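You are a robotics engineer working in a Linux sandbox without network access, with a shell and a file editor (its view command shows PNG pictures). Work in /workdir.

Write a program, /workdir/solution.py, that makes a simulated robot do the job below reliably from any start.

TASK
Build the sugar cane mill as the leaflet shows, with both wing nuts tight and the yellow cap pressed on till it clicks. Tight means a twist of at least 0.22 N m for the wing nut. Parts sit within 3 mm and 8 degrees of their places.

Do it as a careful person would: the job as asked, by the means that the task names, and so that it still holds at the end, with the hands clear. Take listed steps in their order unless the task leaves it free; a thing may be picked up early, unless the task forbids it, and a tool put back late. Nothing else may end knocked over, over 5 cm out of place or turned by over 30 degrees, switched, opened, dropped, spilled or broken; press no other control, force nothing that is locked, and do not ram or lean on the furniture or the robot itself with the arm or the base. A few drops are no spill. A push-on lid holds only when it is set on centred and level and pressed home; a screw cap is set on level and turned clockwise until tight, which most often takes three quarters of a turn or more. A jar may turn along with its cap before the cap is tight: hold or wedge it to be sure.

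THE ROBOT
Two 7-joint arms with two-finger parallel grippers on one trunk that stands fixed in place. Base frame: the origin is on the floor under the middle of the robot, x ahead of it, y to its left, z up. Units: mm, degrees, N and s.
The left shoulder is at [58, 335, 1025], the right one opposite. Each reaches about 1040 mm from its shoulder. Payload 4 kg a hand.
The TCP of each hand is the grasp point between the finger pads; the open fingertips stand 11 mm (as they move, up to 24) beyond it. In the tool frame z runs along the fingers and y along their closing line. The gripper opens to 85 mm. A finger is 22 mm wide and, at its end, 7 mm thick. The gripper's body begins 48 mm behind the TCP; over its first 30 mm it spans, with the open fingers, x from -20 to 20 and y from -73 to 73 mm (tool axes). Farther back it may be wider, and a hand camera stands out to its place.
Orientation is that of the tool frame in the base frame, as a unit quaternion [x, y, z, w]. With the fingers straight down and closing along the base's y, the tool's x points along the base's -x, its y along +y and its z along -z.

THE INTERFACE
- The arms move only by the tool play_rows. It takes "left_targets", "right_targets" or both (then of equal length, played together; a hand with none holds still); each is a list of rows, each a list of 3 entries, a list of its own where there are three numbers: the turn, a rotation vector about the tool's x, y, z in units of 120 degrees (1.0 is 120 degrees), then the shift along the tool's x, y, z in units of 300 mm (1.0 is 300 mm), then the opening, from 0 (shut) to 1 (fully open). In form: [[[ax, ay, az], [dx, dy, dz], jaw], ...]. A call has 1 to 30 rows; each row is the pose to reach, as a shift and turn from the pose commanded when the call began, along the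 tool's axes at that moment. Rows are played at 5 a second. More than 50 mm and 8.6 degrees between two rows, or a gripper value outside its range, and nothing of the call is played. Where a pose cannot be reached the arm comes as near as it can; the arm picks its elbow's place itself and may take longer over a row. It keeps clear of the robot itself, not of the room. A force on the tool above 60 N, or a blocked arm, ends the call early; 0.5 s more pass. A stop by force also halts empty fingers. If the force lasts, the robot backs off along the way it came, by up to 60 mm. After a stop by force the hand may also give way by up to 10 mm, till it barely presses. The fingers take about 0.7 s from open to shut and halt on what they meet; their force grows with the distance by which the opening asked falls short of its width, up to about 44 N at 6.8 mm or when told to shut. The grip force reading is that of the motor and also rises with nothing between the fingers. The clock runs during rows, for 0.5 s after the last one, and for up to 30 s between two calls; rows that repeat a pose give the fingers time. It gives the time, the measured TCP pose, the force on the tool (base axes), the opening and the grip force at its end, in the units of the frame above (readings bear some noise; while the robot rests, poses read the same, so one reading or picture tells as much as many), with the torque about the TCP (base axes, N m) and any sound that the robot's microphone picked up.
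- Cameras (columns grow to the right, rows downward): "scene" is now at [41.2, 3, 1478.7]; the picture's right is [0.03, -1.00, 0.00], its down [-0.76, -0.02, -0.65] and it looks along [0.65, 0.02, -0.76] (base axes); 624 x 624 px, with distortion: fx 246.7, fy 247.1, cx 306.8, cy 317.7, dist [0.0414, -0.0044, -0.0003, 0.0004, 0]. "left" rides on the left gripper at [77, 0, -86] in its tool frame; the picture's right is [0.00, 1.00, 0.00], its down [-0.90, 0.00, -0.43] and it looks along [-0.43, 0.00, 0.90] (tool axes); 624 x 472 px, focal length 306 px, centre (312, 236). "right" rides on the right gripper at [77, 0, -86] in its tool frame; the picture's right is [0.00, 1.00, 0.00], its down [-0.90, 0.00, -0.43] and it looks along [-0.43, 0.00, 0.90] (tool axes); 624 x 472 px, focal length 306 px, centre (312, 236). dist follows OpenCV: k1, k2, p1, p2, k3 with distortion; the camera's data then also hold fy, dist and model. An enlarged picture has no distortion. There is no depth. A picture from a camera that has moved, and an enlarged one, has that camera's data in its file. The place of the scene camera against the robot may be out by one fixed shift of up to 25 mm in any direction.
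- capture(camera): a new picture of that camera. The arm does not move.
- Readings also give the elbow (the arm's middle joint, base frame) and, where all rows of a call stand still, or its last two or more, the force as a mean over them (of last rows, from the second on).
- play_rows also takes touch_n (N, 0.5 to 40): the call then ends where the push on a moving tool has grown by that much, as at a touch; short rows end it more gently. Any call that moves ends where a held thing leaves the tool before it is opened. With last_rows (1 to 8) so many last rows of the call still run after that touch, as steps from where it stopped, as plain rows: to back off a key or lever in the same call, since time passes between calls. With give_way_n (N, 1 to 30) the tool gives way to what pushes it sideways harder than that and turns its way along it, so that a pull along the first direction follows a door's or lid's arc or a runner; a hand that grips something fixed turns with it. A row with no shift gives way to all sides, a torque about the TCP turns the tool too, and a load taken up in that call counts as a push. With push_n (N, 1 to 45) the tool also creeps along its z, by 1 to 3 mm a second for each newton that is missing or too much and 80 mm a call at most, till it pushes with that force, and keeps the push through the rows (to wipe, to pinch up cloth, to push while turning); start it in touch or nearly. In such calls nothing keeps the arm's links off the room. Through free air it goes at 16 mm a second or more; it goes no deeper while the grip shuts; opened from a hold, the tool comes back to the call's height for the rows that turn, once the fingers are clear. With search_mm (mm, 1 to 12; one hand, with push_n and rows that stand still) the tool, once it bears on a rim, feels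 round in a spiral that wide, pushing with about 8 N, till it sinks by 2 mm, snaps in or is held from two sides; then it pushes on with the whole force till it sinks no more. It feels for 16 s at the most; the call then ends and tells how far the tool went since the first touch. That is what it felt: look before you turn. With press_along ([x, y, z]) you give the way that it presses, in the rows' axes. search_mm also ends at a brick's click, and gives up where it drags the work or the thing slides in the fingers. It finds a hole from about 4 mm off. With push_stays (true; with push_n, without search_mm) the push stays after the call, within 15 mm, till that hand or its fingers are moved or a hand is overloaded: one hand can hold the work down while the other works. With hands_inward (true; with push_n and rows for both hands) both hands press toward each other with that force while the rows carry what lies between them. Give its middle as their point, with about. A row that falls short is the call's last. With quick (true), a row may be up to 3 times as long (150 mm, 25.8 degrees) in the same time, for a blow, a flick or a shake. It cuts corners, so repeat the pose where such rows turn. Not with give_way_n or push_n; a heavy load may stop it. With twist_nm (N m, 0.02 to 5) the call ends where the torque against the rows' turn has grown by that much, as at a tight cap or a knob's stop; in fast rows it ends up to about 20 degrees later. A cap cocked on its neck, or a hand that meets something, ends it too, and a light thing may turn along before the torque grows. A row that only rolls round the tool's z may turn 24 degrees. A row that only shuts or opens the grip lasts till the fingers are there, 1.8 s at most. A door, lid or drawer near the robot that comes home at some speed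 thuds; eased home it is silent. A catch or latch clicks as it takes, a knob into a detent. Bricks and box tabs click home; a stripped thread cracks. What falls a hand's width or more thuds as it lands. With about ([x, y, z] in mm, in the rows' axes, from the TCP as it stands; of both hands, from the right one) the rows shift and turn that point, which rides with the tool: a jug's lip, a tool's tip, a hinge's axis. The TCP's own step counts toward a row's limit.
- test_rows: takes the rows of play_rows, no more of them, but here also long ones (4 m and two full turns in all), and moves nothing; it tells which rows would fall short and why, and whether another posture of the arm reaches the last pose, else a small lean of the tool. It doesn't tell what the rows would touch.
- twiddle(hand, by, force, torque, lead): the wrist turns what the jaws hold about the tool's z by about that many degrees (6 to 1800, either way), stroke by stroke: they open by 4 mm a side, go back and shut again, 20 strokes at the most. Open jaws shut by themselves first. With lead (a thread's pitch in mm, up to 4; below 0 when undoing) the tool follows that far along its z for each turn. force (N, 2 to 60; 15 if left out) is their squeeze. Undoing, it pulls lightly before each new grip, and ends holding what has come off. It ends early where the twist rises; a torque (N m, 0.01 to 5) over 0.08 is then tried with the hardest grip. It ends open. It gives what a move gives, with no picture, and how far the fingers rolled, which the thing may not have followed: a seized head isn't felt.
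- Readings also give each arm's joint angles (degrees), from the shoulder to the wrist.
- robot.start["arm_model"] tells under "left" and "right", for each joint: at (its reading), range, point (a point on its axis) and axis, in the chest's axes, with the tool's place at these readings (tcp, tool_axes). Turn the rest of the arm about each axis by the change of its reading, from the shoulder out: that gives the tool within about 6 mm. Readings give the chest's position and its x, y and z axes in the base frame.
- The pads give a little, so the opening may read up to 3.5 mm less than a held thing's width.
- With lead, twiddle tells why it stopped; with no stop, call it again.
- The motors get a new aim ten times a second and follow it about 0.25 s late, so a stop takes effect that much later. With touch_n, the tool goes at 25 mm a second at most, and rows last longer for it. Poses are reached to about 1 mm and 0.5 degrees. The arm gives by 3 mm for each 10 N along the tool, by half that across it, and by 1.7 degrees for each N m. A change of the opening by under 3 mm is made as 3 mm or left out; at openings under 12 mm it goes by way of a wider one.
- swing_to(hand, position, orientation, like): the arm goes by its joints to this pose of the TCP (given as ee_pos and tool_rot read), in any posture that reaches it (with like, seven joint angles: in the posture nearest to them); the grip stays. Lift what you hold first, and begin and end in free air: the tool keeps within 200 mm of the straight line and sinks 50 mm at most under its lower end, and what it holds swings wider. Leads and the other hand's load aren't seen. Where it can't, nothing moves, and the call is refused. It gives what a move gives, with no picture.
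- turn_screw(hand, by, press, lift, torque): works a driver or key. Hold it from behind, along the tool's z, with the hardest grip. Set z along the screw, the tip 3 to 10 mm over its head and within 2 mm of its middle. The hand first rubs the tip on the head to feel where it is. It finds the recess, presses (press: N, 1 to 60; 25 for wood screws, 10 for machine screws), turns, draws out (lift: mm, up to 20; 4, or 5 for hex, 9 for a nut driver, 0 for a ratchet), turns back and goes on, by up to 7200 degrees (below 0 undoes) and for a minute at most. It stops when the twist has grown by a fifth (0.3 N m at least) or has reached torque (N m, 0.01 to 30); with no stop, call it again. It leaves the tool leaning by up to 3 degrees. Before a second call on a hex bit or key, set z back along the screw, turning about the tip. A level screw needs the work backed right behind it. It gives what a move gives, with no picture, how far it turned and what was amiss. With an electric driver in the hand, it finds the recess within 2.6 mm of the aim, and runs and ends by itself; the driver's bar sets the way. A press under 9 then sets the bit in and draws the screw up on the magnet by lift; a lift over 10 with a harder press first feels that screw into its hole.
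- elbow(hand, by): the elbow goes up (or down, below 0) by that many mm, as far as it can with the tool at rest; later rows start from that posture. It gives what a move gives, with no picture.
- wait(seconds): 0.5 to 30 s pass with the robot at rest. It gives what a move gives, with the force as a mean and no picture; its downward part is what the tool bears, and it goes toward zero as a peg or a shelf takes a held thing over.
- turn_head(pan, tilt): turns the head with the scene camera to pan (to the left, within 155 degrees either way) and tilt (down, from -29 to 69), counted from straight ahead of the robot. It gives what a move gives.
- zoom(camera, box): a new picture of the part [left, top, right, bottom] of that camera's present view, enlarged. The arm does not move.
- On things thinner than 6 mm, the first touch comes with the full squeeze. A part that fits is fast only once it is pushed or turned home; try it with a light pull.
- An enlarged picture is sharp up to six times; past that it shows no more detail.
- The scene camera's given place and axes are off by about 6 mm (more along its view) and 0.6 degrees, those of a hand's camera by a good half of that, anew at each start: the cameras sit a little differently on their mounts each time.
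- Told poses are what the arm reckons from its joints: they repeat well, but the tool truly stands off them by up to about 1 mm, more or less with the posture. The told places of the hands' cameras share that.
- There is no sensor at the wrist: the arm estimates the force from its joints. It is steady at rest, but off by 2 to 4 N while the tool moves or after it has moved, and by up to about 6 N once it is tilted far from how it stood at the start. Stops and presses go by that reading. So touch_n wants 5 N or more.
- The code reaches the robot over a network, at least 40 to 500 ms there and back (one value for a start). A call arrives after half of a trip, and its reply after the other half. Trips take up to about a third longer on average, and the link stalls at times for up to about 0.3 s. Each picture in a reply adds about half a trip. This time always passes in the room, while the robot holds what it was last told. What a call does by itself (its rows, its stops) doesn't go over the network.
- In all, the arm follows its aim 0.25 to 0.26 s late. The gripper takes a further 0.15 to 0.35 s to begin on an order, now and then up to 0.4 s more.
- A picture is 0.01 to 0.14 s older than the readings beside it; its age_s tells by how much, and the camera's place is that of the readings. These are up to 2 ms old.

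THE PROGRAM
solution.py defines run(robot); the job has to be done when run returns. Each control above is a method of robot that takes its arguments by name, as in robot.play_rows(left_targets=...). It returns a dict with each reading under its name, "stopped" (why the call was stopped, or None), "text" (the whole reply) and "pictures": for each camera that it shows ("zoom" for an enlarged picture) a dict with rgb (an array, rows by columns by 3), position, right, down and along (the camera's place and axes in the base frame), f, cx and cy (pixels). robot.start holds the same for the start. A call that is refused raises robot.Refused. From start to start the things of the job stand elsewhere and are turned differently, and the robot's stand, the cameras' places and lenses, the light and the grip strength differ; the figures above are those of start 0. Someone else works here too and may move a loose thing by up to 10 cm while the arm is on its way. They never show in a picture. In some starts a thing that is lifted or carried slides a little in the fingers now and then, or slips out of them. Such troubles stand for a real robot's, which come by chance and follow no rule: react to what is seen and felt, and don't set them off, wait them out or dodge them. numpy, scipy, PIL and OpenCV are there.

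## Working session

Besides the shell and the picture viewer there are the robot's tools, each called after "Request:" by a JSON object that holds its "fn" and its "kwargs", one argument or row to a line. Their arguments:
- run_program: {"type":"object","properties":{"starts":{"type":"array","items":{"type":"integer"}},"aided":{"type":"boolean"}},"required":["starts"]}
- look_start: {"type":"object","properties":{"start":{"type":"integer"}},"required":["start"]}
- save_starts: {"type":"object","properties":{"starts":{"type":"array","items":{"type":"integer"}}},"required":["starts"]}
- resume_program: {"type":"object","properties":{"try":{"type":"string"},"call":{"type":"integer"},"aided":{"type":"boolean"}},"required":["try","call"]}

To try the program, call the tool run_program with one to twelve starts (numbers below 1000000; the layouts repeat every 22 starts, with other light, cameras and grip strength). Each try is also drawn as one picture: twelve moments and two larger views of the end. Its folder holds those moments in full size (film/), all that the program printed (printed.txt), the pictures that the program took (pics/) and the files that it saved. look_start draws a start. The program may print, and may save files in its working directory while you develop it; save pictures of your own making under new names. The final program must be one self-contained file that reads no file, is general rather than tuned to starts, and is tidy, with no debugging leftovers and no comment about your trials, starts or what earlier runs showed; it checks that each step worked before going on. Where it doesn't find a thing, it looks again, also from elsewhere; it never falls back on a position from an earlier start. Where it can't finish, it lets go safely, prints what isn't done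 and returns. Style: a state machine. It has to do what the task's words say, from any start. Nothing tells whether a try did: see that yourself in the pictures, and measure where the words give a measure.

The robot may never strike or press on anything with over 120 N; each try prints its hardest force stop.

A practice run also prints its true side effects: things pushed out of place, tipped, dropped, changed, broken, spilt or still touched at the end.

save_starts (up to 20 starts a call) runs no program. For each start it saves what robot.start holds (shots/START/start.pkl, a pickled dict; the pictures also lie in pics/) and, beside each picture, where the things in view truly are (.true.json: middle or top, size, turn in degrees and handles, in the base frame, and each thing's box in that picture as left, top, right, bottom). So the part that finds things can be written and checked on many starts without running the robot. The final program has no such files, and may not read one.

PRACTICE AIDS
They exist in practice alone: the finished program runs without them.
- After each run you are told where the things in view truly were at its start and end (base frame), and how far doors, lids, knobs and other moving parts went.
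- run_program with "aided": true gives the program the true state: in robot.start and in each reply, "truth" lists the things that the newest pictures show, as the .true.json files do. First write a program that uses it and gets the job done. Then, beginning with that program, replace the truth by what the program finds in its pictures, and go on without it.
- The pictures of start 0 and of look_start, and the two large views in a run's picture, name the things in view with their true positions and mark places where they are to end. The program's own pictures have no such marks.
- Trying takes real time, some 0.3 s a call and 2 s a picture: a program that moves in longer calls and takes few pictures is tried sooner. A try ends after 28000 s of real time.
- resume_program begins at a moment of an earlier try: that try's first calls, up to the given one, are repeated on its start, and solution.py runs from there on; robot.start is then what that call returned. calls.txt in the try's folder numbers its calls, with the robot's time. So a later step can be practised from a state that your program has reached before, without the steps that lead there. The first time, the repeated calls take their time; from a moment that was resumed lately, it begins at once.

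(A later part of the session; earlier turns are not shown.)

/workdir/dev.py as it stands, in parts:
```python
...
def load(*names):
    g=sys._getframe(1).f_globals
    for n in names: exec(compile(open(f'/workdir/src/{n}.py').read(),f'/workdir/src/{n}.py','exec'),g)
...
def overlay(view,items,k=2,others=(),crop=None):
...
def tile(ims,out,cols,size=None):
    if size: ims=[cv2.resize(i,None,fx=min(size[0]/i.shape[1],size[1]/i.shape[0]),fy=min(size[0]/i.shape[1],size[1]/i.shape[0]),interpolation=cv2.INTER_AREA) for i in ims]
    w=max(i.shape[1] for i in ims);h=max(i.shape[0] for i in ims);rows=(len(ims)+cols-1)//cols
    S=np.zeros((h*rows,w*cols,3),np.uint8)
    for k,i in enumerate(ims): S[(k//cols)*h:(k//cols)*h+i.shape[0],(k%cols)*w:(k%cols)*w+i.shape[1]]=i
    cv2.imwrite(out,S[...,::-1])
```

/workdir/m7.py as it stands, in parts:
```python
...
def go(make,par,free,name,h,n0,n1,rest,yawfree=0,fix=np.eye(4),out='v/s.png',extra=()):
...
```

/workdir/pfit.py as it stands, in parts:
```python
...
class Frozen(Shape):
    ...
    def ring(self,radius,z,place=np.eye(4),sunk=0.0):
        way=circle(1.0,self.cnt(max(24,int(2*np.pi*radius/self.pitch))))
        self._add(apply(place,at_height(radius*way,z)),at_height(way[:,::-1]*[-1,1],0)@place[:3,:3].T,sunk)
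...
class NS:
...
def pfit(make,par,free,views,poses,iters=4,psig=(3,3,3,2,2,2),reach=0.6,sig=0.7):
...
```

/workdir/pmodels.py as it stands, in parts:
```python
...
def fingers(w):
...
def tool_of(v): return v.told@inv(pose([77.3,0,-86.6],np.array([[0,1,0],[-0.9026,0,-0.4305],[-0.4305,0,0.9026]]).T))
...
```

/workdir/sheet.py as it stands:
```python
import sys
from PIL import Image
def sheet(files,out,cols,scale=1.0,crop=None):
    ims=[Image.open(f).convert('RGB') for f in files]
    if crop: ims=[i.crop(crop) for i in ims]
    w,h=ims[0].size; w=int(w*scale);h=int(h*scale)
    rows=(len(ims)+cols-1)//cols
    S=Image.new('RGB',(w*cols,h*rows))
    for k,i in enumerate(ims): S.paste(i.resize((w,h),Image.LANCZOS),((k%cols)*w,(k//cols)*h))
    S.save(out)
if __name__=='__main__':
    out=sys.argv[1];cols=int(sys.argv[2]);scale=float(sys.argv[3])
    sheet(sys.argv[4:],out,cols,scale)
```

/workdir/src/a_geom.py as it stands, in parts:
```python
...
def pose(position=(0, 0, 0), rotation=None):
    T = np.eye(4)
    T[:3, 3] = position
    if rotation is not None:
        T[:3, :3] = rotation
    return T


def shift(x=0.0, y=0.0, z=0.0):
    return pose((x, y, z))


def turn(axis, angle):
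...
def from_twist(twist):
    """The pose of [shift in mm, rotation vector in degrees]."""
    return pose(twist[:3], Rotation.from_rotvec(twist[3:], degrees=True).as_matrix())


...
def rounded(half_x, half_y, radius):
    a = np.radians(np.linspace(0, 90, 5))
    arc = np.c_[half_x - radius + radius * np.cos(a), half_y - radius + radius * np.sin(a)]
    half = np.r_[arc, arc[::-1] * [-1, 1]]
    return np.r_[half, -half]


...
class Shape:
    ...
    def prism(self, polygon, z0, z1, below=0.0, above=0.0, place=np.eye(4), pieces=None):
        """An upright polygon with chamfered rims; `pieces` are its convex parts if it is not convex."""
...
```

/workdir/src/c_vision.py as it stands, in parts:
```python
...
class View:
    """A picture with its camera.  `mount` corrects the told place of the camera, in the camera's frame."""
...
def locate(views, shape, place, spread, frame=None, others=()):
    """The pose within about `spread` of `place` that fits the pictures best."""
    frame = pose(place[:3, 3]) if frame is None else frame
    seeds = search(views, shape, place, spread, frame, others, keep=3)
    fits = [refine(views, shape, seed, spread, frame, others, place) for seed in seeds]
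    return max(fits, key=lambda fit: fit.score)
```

View /workdir/v/s.png

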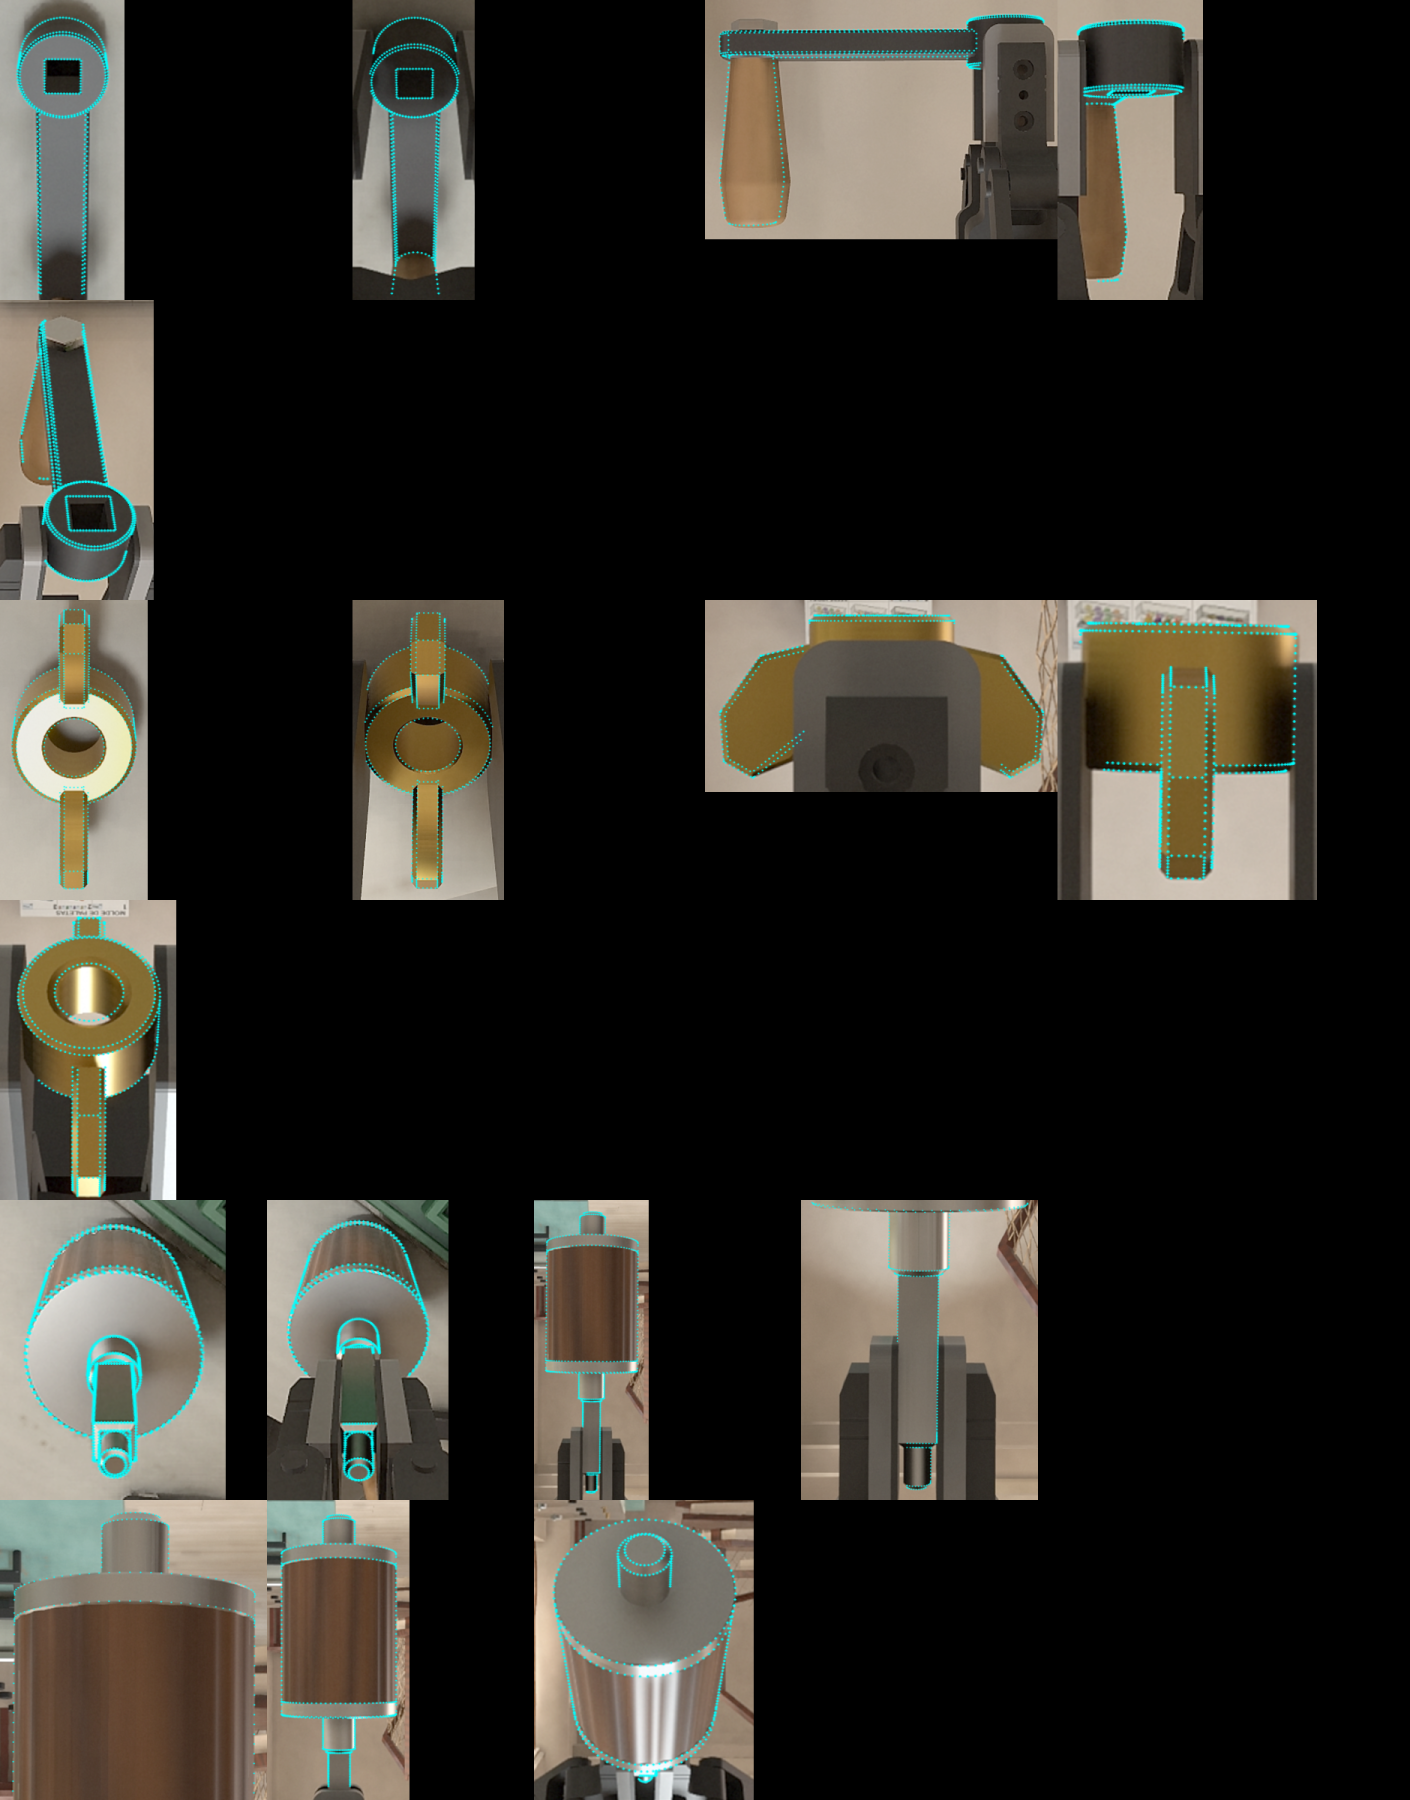

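View /workdir/v/s2.png

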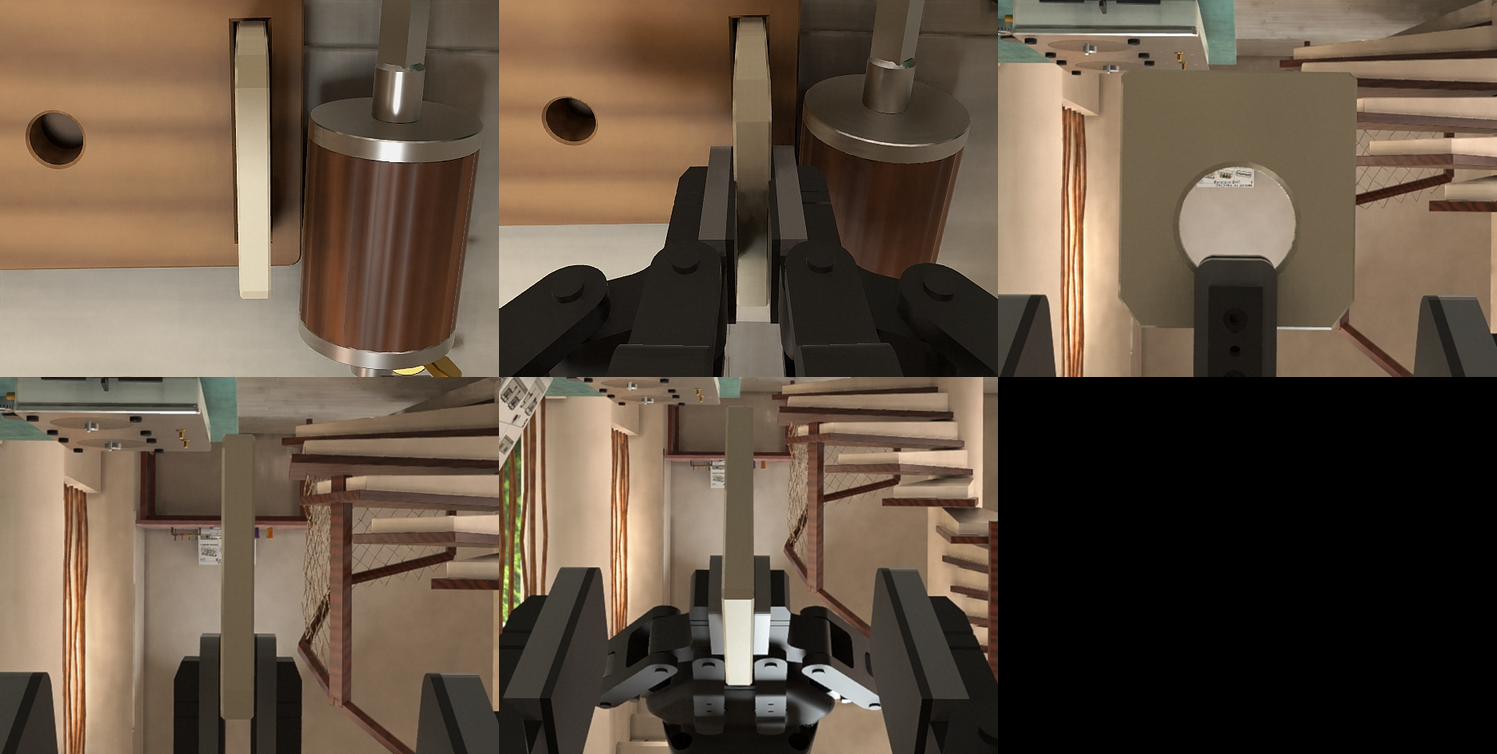

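```bash
cd /workdir; python3 sheet.py v/s2.png 5 0.55 runs/003_start0/pics/*zoom.png; ls runs/003_start0/pics/*zoom.png | xargs -n1 basename | tr '\n' ' '; python3 -c "
import json
for t in json.load(open('shots/0/pics/000_scene.true.json'))['things']: print(t)" | cut -c1-170
```

```text
002_zoom.png 004_zoom.png 007_zoom.png 009_zoom.png 012_zoom.png 014_zoom.png 017_zoom.png 022_zoom.png 024_zoom.png 026_zoom.png 027_zoom.png 029_zoom.png 033_zoom.png 036_zoom.png 040_zoom.png 041_zoom.png 042_zoom.png 046_zoom.png 049_zoom.png {'name': 'brass bush', 'centre': [860.0, 272.0, 729.0], 'size': [30.0, 30.0, 19.0], 'yaw': -77.0, 'tilt': 0, 'foot_top_z': [720.0, 739.0]}
{'name': 'short roller', 'centre': [746.0, 256.0, 782.0], 'size': [50.0, 50.0, 124.0], 'yaw': -95.0, 'tilt': 0, 'foot_top_z': [720.0, 844.0], 'box': [244, 281, 260, 305]}
{'name': 'red gear wheel', 'centre': [614.0, -231.0, 731.0], 'size': [61.0, 61.0, 22.0], 'yaw': -84.0, 'tilt': 0, 'foot_top_z': [720.0, 742.0], 'box': [367, 324, 383, 338
{'name': 'brass bush', 'centre': [610.0, -342.0, 729.0], 'size': [30.0, 30.0, 19.0], 'yaw': -159.0, 'tilt': 0, 'foot_top_z': [720.0, 739.0], 'box': [401, 327, 410, 335]}
{'name': 'long drive roller', 'centre': [595.0, 104.0, 796.0], 'size': [50.0, 50.0, 152.0], 'yaw': 127.0, 'tilt': 0, 'foot_top_z': [720.0, 872.0], 'box': [278, 305, 293, 
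{'name': 'red gear wheel', 'centre': [880.0, -323.0, 731.0], 'size': [61.0, 61.0, 22.0], 'yaw': 120.0, 'tilt': 0, 'foot_top_z': [720.0, 742.0]}
{'name': 'brass bush', 'centre': [572.0, -468.0, 729.0], 'size': [30.0, 30.0, 19.0], 'yaw': 114.0, 'tilt': 0, 'foot_top_z': [720.0, 739.0], 'box': [439, 336, 449, 344]}
{'name': 'short roller', 'centre': [742.0, 492.0, 782.0], 'size': [50.0, 50.0, 124.0], 'yaw': 63.0, 'tilt': 0, 'foot_top_z': [720.0, 844.0], 'box': [183, 279, 202, 304]}
{'name': 'red gear wheel', 'centre': [711.0, -241.0, 731.0], 'size': [61.0, 61.0, 22.0], 'yaw': 140.0, 'tilt': 0, 'foot_top_z': [720.0, 742.0], 'box': [367, 305, 382, 318
{'name': 'cane guide', 'centre': [598.0, 285.0, 759.0], 'size': [64.0, 8.0, 70.0], 'yaw': 2.0, 'tilt': 0, 'foot_top_z': [724.0, 794.0], 'box': [233, 313, 241, 335]}
{'name': 'top beam', 'centre': [821.0, -51.0, 728.0], 'size': [272.0, 42.0, 16.0], 'yaw': 96.0, 'tilt': 0, 'foot_top_z': [720.0, 736.0], 'box': [295, 285, 358, 296]}
{'name': 'mill crank', 'centre': [547.0, -4.0, 755.0], 'size': [111.0, 26.0, 70.0], 'yaw': 120.0, 'tilt': 0, 'foot_top_z': [720.0, 790.0], 'box': [301, 334, 328, 351]}
{'name': 'wing nut', 'centre': [675.0, 332.0, 730.0], 'size': [40.0, 18.0, 20.0], 'yaw': -90.0, 'tilt': 0, 'foot_top_z': [720.0, 740.0], 'box': [226, 311, 236, 317]}
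{'name': 'wing nut', 'centre': [519.0, 221.0, 730.0], 'size': [40.0, 18.0, 20.0], 'yaw': -19.0, 'tilt': 0, 'foot_top_z': [720.0, 740.0], 'box': [249, 342, 255, 351]}
{'name': 'yellow shaft cap', 'centre': [767.0, -401.0, 728.0], 'size': [24.0, 24.0, 17.0], 'yaw': -95.0, 'tilt': 0, 'foot_top_z': [720.0, 737.0], 'box': [408, 299, 415, 3
```

View /workdir/v/s2.png

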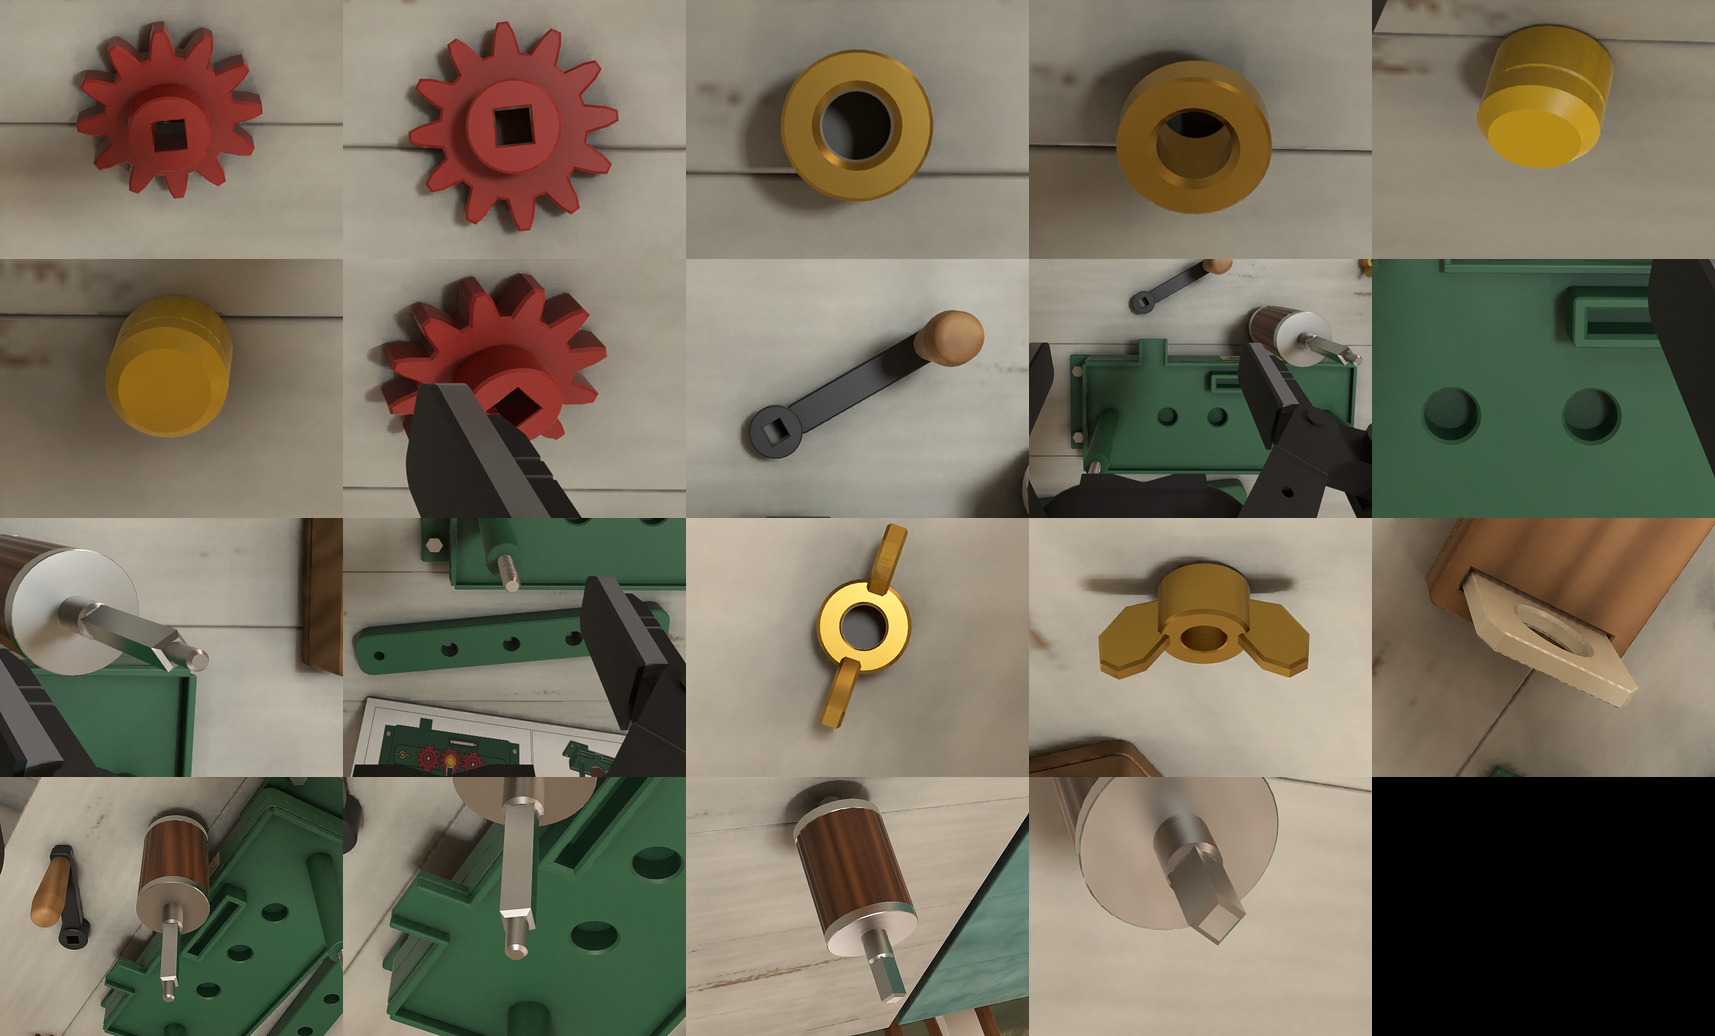

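```bash
cd /workdir; cat >> pmodels.py <<'EOF'
def guide(p,S=Shape):
    s=S(1.5)
    o=np.array([[-p.a+p.c0,0],[p.a-p.c0,0],[p.a,p.c0z],[p.a,p.h-p.c1z],[p.a-p.c1,p.h],[-p.a+p.c1,p.h],[-p.a,p.h-p.c1z],[-p.a,p.c0z]])
    s.prism(o,-p.t,p.t,p.c,p.c,place=turn('x',90))
    for g in(-1,1): s.ring(p.ro,g*p.t,shift(0,0,p.hz)@turn('x',90));s.ring(p.ri,g*(p.t-p.d),shift(0,0,p.hz)@turn('x',90),sunk=p.d)
    return s
GUIDE=dict(a=32,c0=1.5,c0z=1.5,h=70,c1=6,c1z=8,t=4,c=0.7,ro=17,ri=15.5,hz=42,d=1.5)
def beam(p,S=Shape):
    s=S(3.)
    s.prism(rounded(p.a,p.b,p.r),0,p.h,p.c,p.c)
    s.pitch=1.
    for x in(-54,0,54): s.ring(p.hr,p.h,shift(x))
    for x in(-116,116): s.ring(p.sr,p.h,shift(x))
    return s
BEAM=dict(a=136,b=21,r=10,h=16,c=1,hr=7.6,sr=4.8)
EOF
cat > m8.py <<'EOF'
from m7 import *
go(guide,GUIDE,[k for k in GUIDE if k!='a'],'guide','left',216,219,[224,226,229],3,out='v/u.png')
out=pickle.load(open('v/ba.pkl','rb'))
vs=[];ps=[]
t=[t for t in json.load(open('shots/1/pics/000_scene.true.json'))['things'] if 'beam' in t['name']][0];print(t)
for n,h in((7,'right'),(8,'right'),(10,'right'),(26,'left'),(27,'left'),(43,'left'),(40,'left')):
    v=View(pic(f'runs/006_start1/pics/{n:03d}_zoom.png'),from_twist(out[1,h][0][:6]));v.blockers=[(fingers(34 if n==10 else 85),tool_of(v))]
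    f=locate([v],beam(NS(BEAM)),pose((*t['centre'][:2],720))@turn('z',t['yaw']),np.array([3,3,2,.3,.3,1.]));vs.append(v);ps.append(f.pose)
par,ps=pfit(beam,BEAM,['a','b','r','c','hr','sr'],vs,ps,psig=(1.5,1.5,1.5,.3,.3,1))
tile([overlay(v,[(beam(NS(par)),p)],k=1.5,crop=25) for v,p in zip(vs,ps)],'v/m.png',4,(470,400))
EOF
python3 m8.py;  python3 -c "
import cv2,numpy as np
ims=[cv2.imread(f'v/{k}.png') for k in 'um'];w=max(i.shape[1] for i in ims)
a=np.vstack([np.pad(i,((0,0),(0,w-i.shape[1]),(0,0))) for i in ims]);cv2.imwrite('v/s.png',cv2.resize(a,None,fx=.75,fy=.75,interpolation=cv2.INTER_AREA))"
```

```text
c0=0.90(0.23), c0z=1.36(0.17), h=70.00(0.08), c1=6.01(0.08), c1z=7.85(0.13), t=3.99(0.01), c=0.73(0.02), ro=17.39(0.05), ri=15.87(0.07), hz=41.98(0.08), d=1.88(0.94)
scores [0.84 0.77 0.76 0.78 0.69]
[array([-2.12, -0.54, 70.94]), array([ 1.42, -2.22, 74.08]), array([ 0.7 , -1.72, 74.29]), array([ 2.05, -1.52, 74.23])]
{'name': 'top beam', 'centre': [512.0, 65.0, 728.0], 'size': [272.0, 42.0, 16.0], 'yaw': -87.0, 'tilt': 0, 'foot_top_z': [720.0, 736.0], 'box': [260, 380, 341, 393]}
a=136.15(0.08), b=21.05(0.03), r=10.91(0.14), c=1.17(0.02), hr=7.60(0.02), sr=4.73(0.03)
scores [0.78 0.74 0.79 0.86 0.82 0.87 0.94]
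```

View /workdir/v/s.png

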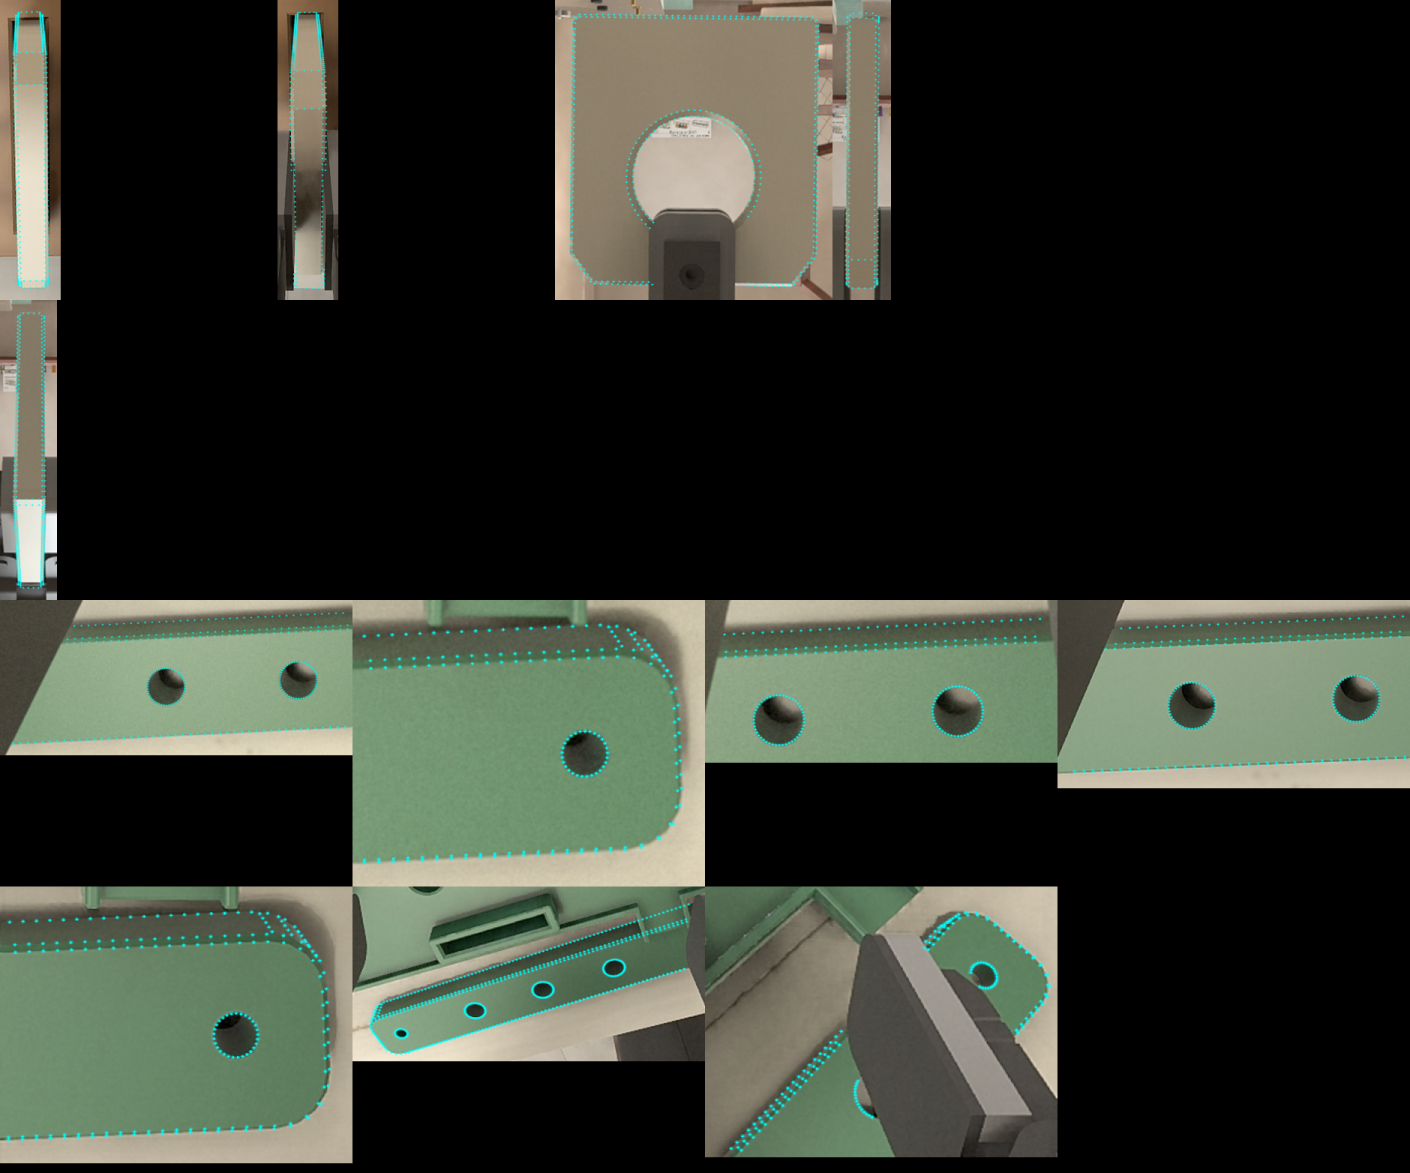

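```bash
cd /workdir; cat > t1.py <<'EOF'
from dev import *
S={'l':np.array([60,329.3]),'r':np.array([60,-329.3])}
for st in range(20):
    T={}
    for c in('scene','left','right'):
        for t in json.load(open(f'shots/{st}/pics/000_{c}.true.json'))['things']: T[(t['name'],tuple(t['centre']))]=t
    T=list(T.values())
    b=[t for t in T if 'beam' in t['name']][0];k=[t for t in T if 'crank' in t['name']][0];g=[t for t in T if 'guide' in t['name']][0]
    d=lambda t:min(np.hypot(*(np.array(t['centre'][:2])-s)) for s in S.values())
    far=sorted(T,key=d)[-3:]
    gaps=sorted((np.hypot(*(np.array(a['centre'][:2])-c['centre'][:2]))-max(a['size'][:2])/2-max(c['size'][:2])/2,a['name'][-5:],c['name'][-5:]) for i,a in enumerate(T) for c in T[:i] if 'beam' not in a['name']+c['name'] and 'crank' not in a['name']+c['name'])
    print(st,len(T),'beam',b['centre'][:2],b['yaw'],'%.0f'%d(b),'crank',k['centre'][:2],k['yaw'],'%.0f'%d(k),'guide',g['centre'][:2],g['yaw'],'| far',[(t['name'][-5:],int(d(t))) for t in far],'gap %.0f'%gaps[0][0])
EOF
python3 t1.py; grep -i leaflet runs/00*/printed.txt runs/00*/*.txt | head -5; ls runs/006_start1
```

```text
0 15 beam [821.0, -51.0] 96.0 810 crank [547.0, -4.0] 120.0 586 guide [598.0, 285.0] 2.0 | far [(' bush', 802), (' beam', 810), ('wheel', 820)] gap 37
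1 16 beam [512.0, 65.0] -87.0 524 crank [488.0, -175.0] 104.0 455 guide [568.0, 253.0] 3.0 | far [(' bush', 730), ('oller', 743), ('t cap', 758)] gap -50
2 16 beam [534.0, 56.0] 89.0 547 crank [635.0, -412.0] 147.0 581 guide [589.0, 302.0] 0.0 | far [(' bush', 734), ('wheel', 737), ('oller', 761)] gap -47
3 15 beam [777.0, 10.0] -107.0 785 crank [584.0, -260.0] 167.0 529 guide [546.0, 203.0] 3.0 | far [(' bush', 705), (' beam', 784), ('t cap', 785)] gap 34
4 16 beam [489.0, -8.0] -93.0 536 crank [508.0, -258.0] 52.0 454 guide [496.0, 275.0] -6.0 | far [('wheel', 736), (' bush', 768), ('wheel', 791)] gap -47
5 16 beam [486.0, 89.0] -93.0 489 crank [571.0, 135.0] 102.0 547 guide [565.0, 355.0] -1.0 | far [('oller', 716), (' bush', 721), ('wheel', 786)] gap -47
6 15 beam [478.0, -344.0] -93.0 418 crank [719.0, -332.0] -52.0 659 guide [583.0, 7.0] -10.0 | far [('oller', 697), ('g nut', 769), ('wheel', 800)] gap -47
7 16 beam [525.0, -41.0] -96.0 547 crank [510.0, -257.0] 70.0 456 guide [554.0, 142.0] -4.0 | far [('t cap', 734), ('oller', 764), ('oller', 796)] gap -47
8 16 beam [527.0, -36.0] 97.0 551 crank [714.0, -97.0] 83.0 694 guide [550.0, 257.0] 0.0 | far [('wheel', 712), (' bush', 742), ('g nut', 761)] gap -50
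9 16 beam [492.0, 2.0] -90.0 542 crank [764.0, -141.0] 98.0 729 guide [565.0, 193.0] -3.0 | far [('t cap', 758), ('wheel', 758), (' bush', 758)] gap -47
10 16 beam [525.0, -24.0] 77.0 556 crank [537.0, -382.0] -150.0 480 guide [531.0, 161.0] -4.0 | far [('oller', 677), ('wheel', 724), ('oller', 756)] gap -55
11 16 beam [517.0, -86.0] -109.0 518 crank [517.0, -322.0] 30.0 457 guide [551.0, 144.0] 2.0 | far [('wheel', 699), ('oller', 751), ('g nut', 755)] gap -47
12 16 beam [511.0, 45.0] -84.0 533 crank [598.0, -193.0] -160.0 555 guide [563.0, 268.0] 1.0 | far [('t cap', 735), ('wheel', 738), (' bush', 759)] gap -47
13 16 beam [491.0, -15.0] -94.0 533 crank [522.0, -217.0] -140.0 475 guide [579.0, 247.0] 5.0 | far [(' bush', 772), ('wheel', 788), ('g nut', 794)] gap -47
14 16 beam [760.0, 24.0] 99.0 764 crank [536.0, -210.0] -2.0 491 guide [553.0, 232.0] -3.0 | far [('g nut', 788), ('oller', 788), ('wheel', 799)] gap -61
15 16 beam [495.0, -91.0] -93.0 496 crank [776.0, -312.0] -104.0 716 guide [558.0, 162.0] 0.0 | far [('crank', 716), ('g nut', 773), ('g nut', 855)] gap -47
16 15 beam [460.0, 430.0] -53.0 412 crank [594.0, 266.0] -125.0 538 guide [318.0, 533.0] 41.0 | far [('wheel', 731), ('wheel', 838), ('t cap', 890)] gap -46
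17 16 beam [524.0, 31.0] 91.0 552 crank [486.0, -185.0] -57.0 450 guide [550.0, 257.0] 0.0 | far [('g nut', 717), ('wheel', 718), ('g nut', 745)] gap -47
18 16 beam [529.0, 106.0] -93.0 519 crank [530.0, -152.0] 53.0 502 guide [589.0, 346.0] -2.0 | far [(' bush', 708), ('oller', 721), (' bush', 740)] gap -47
19 16 beam [513.0, 42.0] -108.0 536 crank [537.0, -241.0] 5.0 485 guide [565.0, 345.0] -5.0 | far [('g nut', 746), (' bush', 747), ('wheel', 754)] gap -47
calls.txt
film
film.png
log.pkl
pics
printed.txt
solution.py
```

```bash
cd /workdir; python3 - <<'EOF'
import json,collections
for st in (1,2,6,16):
  for c in('scene',):
    for t in json.load(open(f'shots/{st}/pics/000_{c}.true.json'))['things']:
        if not any(k in t['name'] for k in('bush','gear','nut','cap','beam','crank')): print(st,t)
EOF
python3 sheet.py v/s.png 3 1 shots/{2,6,16,5,10,3}/pics/000_scene.png
```

```text
1 {'name': 'short roller', 'centre': [782.0, 420.0, 782.0], 'size': [50.0, 50.0, 124.0], 'yaw': 86.0, 'tilt': 0, 'foot_top_z': [720.0, 844.0], 'box': [210, 306, 226, 329]}
1 {'name': 'long drive roller', 'centre': [462.0, 371.0, 796.0], 'size': [50.0, 50.0, 152.0], 'yaw': -71.0, 'tilt': 0, 'foot_top_z': [720.0, 872.0], 'box': [191, 370, 214, 403]}
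1 {'name': 'short roller', 'centre': [780.0, 142.0, 782.0], 'size': [50.0, 50.0, 124.0], 'yaw': -69.0, 'tilt': 0, 'foot_top_z': [720.0, 844.0], 'box': [279, 308, 292, 332]}
1 {'name': 'cane guide', 'centre': [568.0, 253.0, 759.0], 'size': [64.0, 8.0, 70.0], 'yaw': 3.0, 'tilt': 0, 'foot_top_z': [724.0, 794.0], 'box': [244, 353, 251, 377]}
1 {'name': 'wooden roller holder', 'centre': [562.0, 363.0, 731.0], 'size': [250.0, 84.0, 22.0], 'yaw': -87.0, 'tilt': 0, 'foot_top_z': [720.0, 742.0], 'box': [177, 359, 255, 383]}
2 {'name': 'short roller', 'centre': [808.0, 470.0, 782.0], 'size': [50.0, 50.0, 124.0], 'yaw': 122.0, 'tilt': 0, 'foot_top_z': [720.0, 844.0], 'box': [186, 227, 206, 250]}
2 {'name': 'long drive roller', 'centre': [462.0, 440.0, 745.0], 'size': [50.0, 50.0, 152.0], 'yaw': 89.0, 'tilt': 90, 'foot_top_z': [711.0, 778.0], 'box': [171, 299, 194, 340]}
2 {'name': 'short roller', 'centre': [735.0, 41.0, 782.0], 'size': [50.0, 50.0, 124.0], 'yaw': -112.0, 'tilt': 0, 'foot_top_z': [720.0, 844.0], 'box': [300, 241, 314, 265]}
2 {'name': 'cane guide', 'centre': [589.0, 302.0, 759.0], 'size': [64.0, 8.0, 70.0], 'yaw': 0.0, 'tilt': 0, 'foot_top_z': [724.0, 794.0], 'box': [224, 275, 234, 298]}
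2 {'name': 'wooden roller holder', 'centre': [590.0, 412.0, 731.0], 'size': [250.0, 84.0, 22.0], 'yaw': -90.0, 'tilt': 0, 'foot_top_z': [720.0, 742.0], 'box': [160, 278, 239, 304]}
6 {'name': 'short roller', 'centre': [710.0, -75.0, 782.0], 'size': [50.0, 50.0, 124.0], 'yaw': 10.0, 'tilt': 0, 'foot_top_z': [720.0, 844.0], 'box': [255, 261, 272, 289]}
6 {'name': 'long drive roller', 'centre': [482.0, 207.0, 796.0], 'size': [50.0, 50.0, 152.0], 'yaw': -87.0, 'tilt': 0, 'foot_top_z': [720.0, 872.0], 'box': [168, 337, 199, 369]}
6 {'name': 'short roller', 'centre': [553.0, -64.0, 782.0], 'size': [50.0, 50.0, 124.0], 'yaw': -4.0, 'tilt': 0, 'foot_top_z': [720.0, 844.0], 'box': [262, 298, 280, 325]}
6 {'name': 'cane guide', 'centre': [583.0, 7.0, 759.0], 'size': [64.0, 8.0, 70.0], 'yaw': -10.0, 'tilt': 0, 'foot_top_z': [724.0, 794.0], 'box': [245, 301, 251, 325]}
6 {'name': 'wooden roller holder', 'centre': [601.0, 116.0, 731.0], 'size': [250.0, 84.0, 22.0], 'yaw': -100.0, 'tilt': 0, 'foot_top_z': [720.0, 742.0], 'box': [174, 306, 255, 340]}
16 {'name': 'short roller', 'centre': [421.0, 656.0, 782.0], 'size': [50.0, 50.0, 124.0], 'yaw': -105.0, 'tilt': 0, 'foot_top_z': [720.0, 844.0], 'box': [245, 289, 262, 317]}
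16 {'name': 'short roller', 'centre': [431.0, 843.0, 782.0], 'size': [50.0, 50.0, 124.0], 'yaw': 41.0, 'tilt': 0, 'foot_top_z': [720.0, 844.0], 'box': [215, 266, 232, 293]}
16 {'name': 'cane guide', 'centre': [318.0, 533.0, 759.0], 'size': [64.0, 8.0, 70.0], 'yaw': 41.0, 'tilt': 0, 'foot_top_z': [724.0, 794.0], 'box': [251, 329, 258, 354]}
16 {'name': 'wooden roller holder', 'centre': [245.0, 616.0, 731.0], 'size': [250.0, 84.0, 22.0], 'yaw': -49.0, 'tilt': 0, 'foot_top_z': [720.0, 742.0], 'box': [201, 336, 262, 360]}
```

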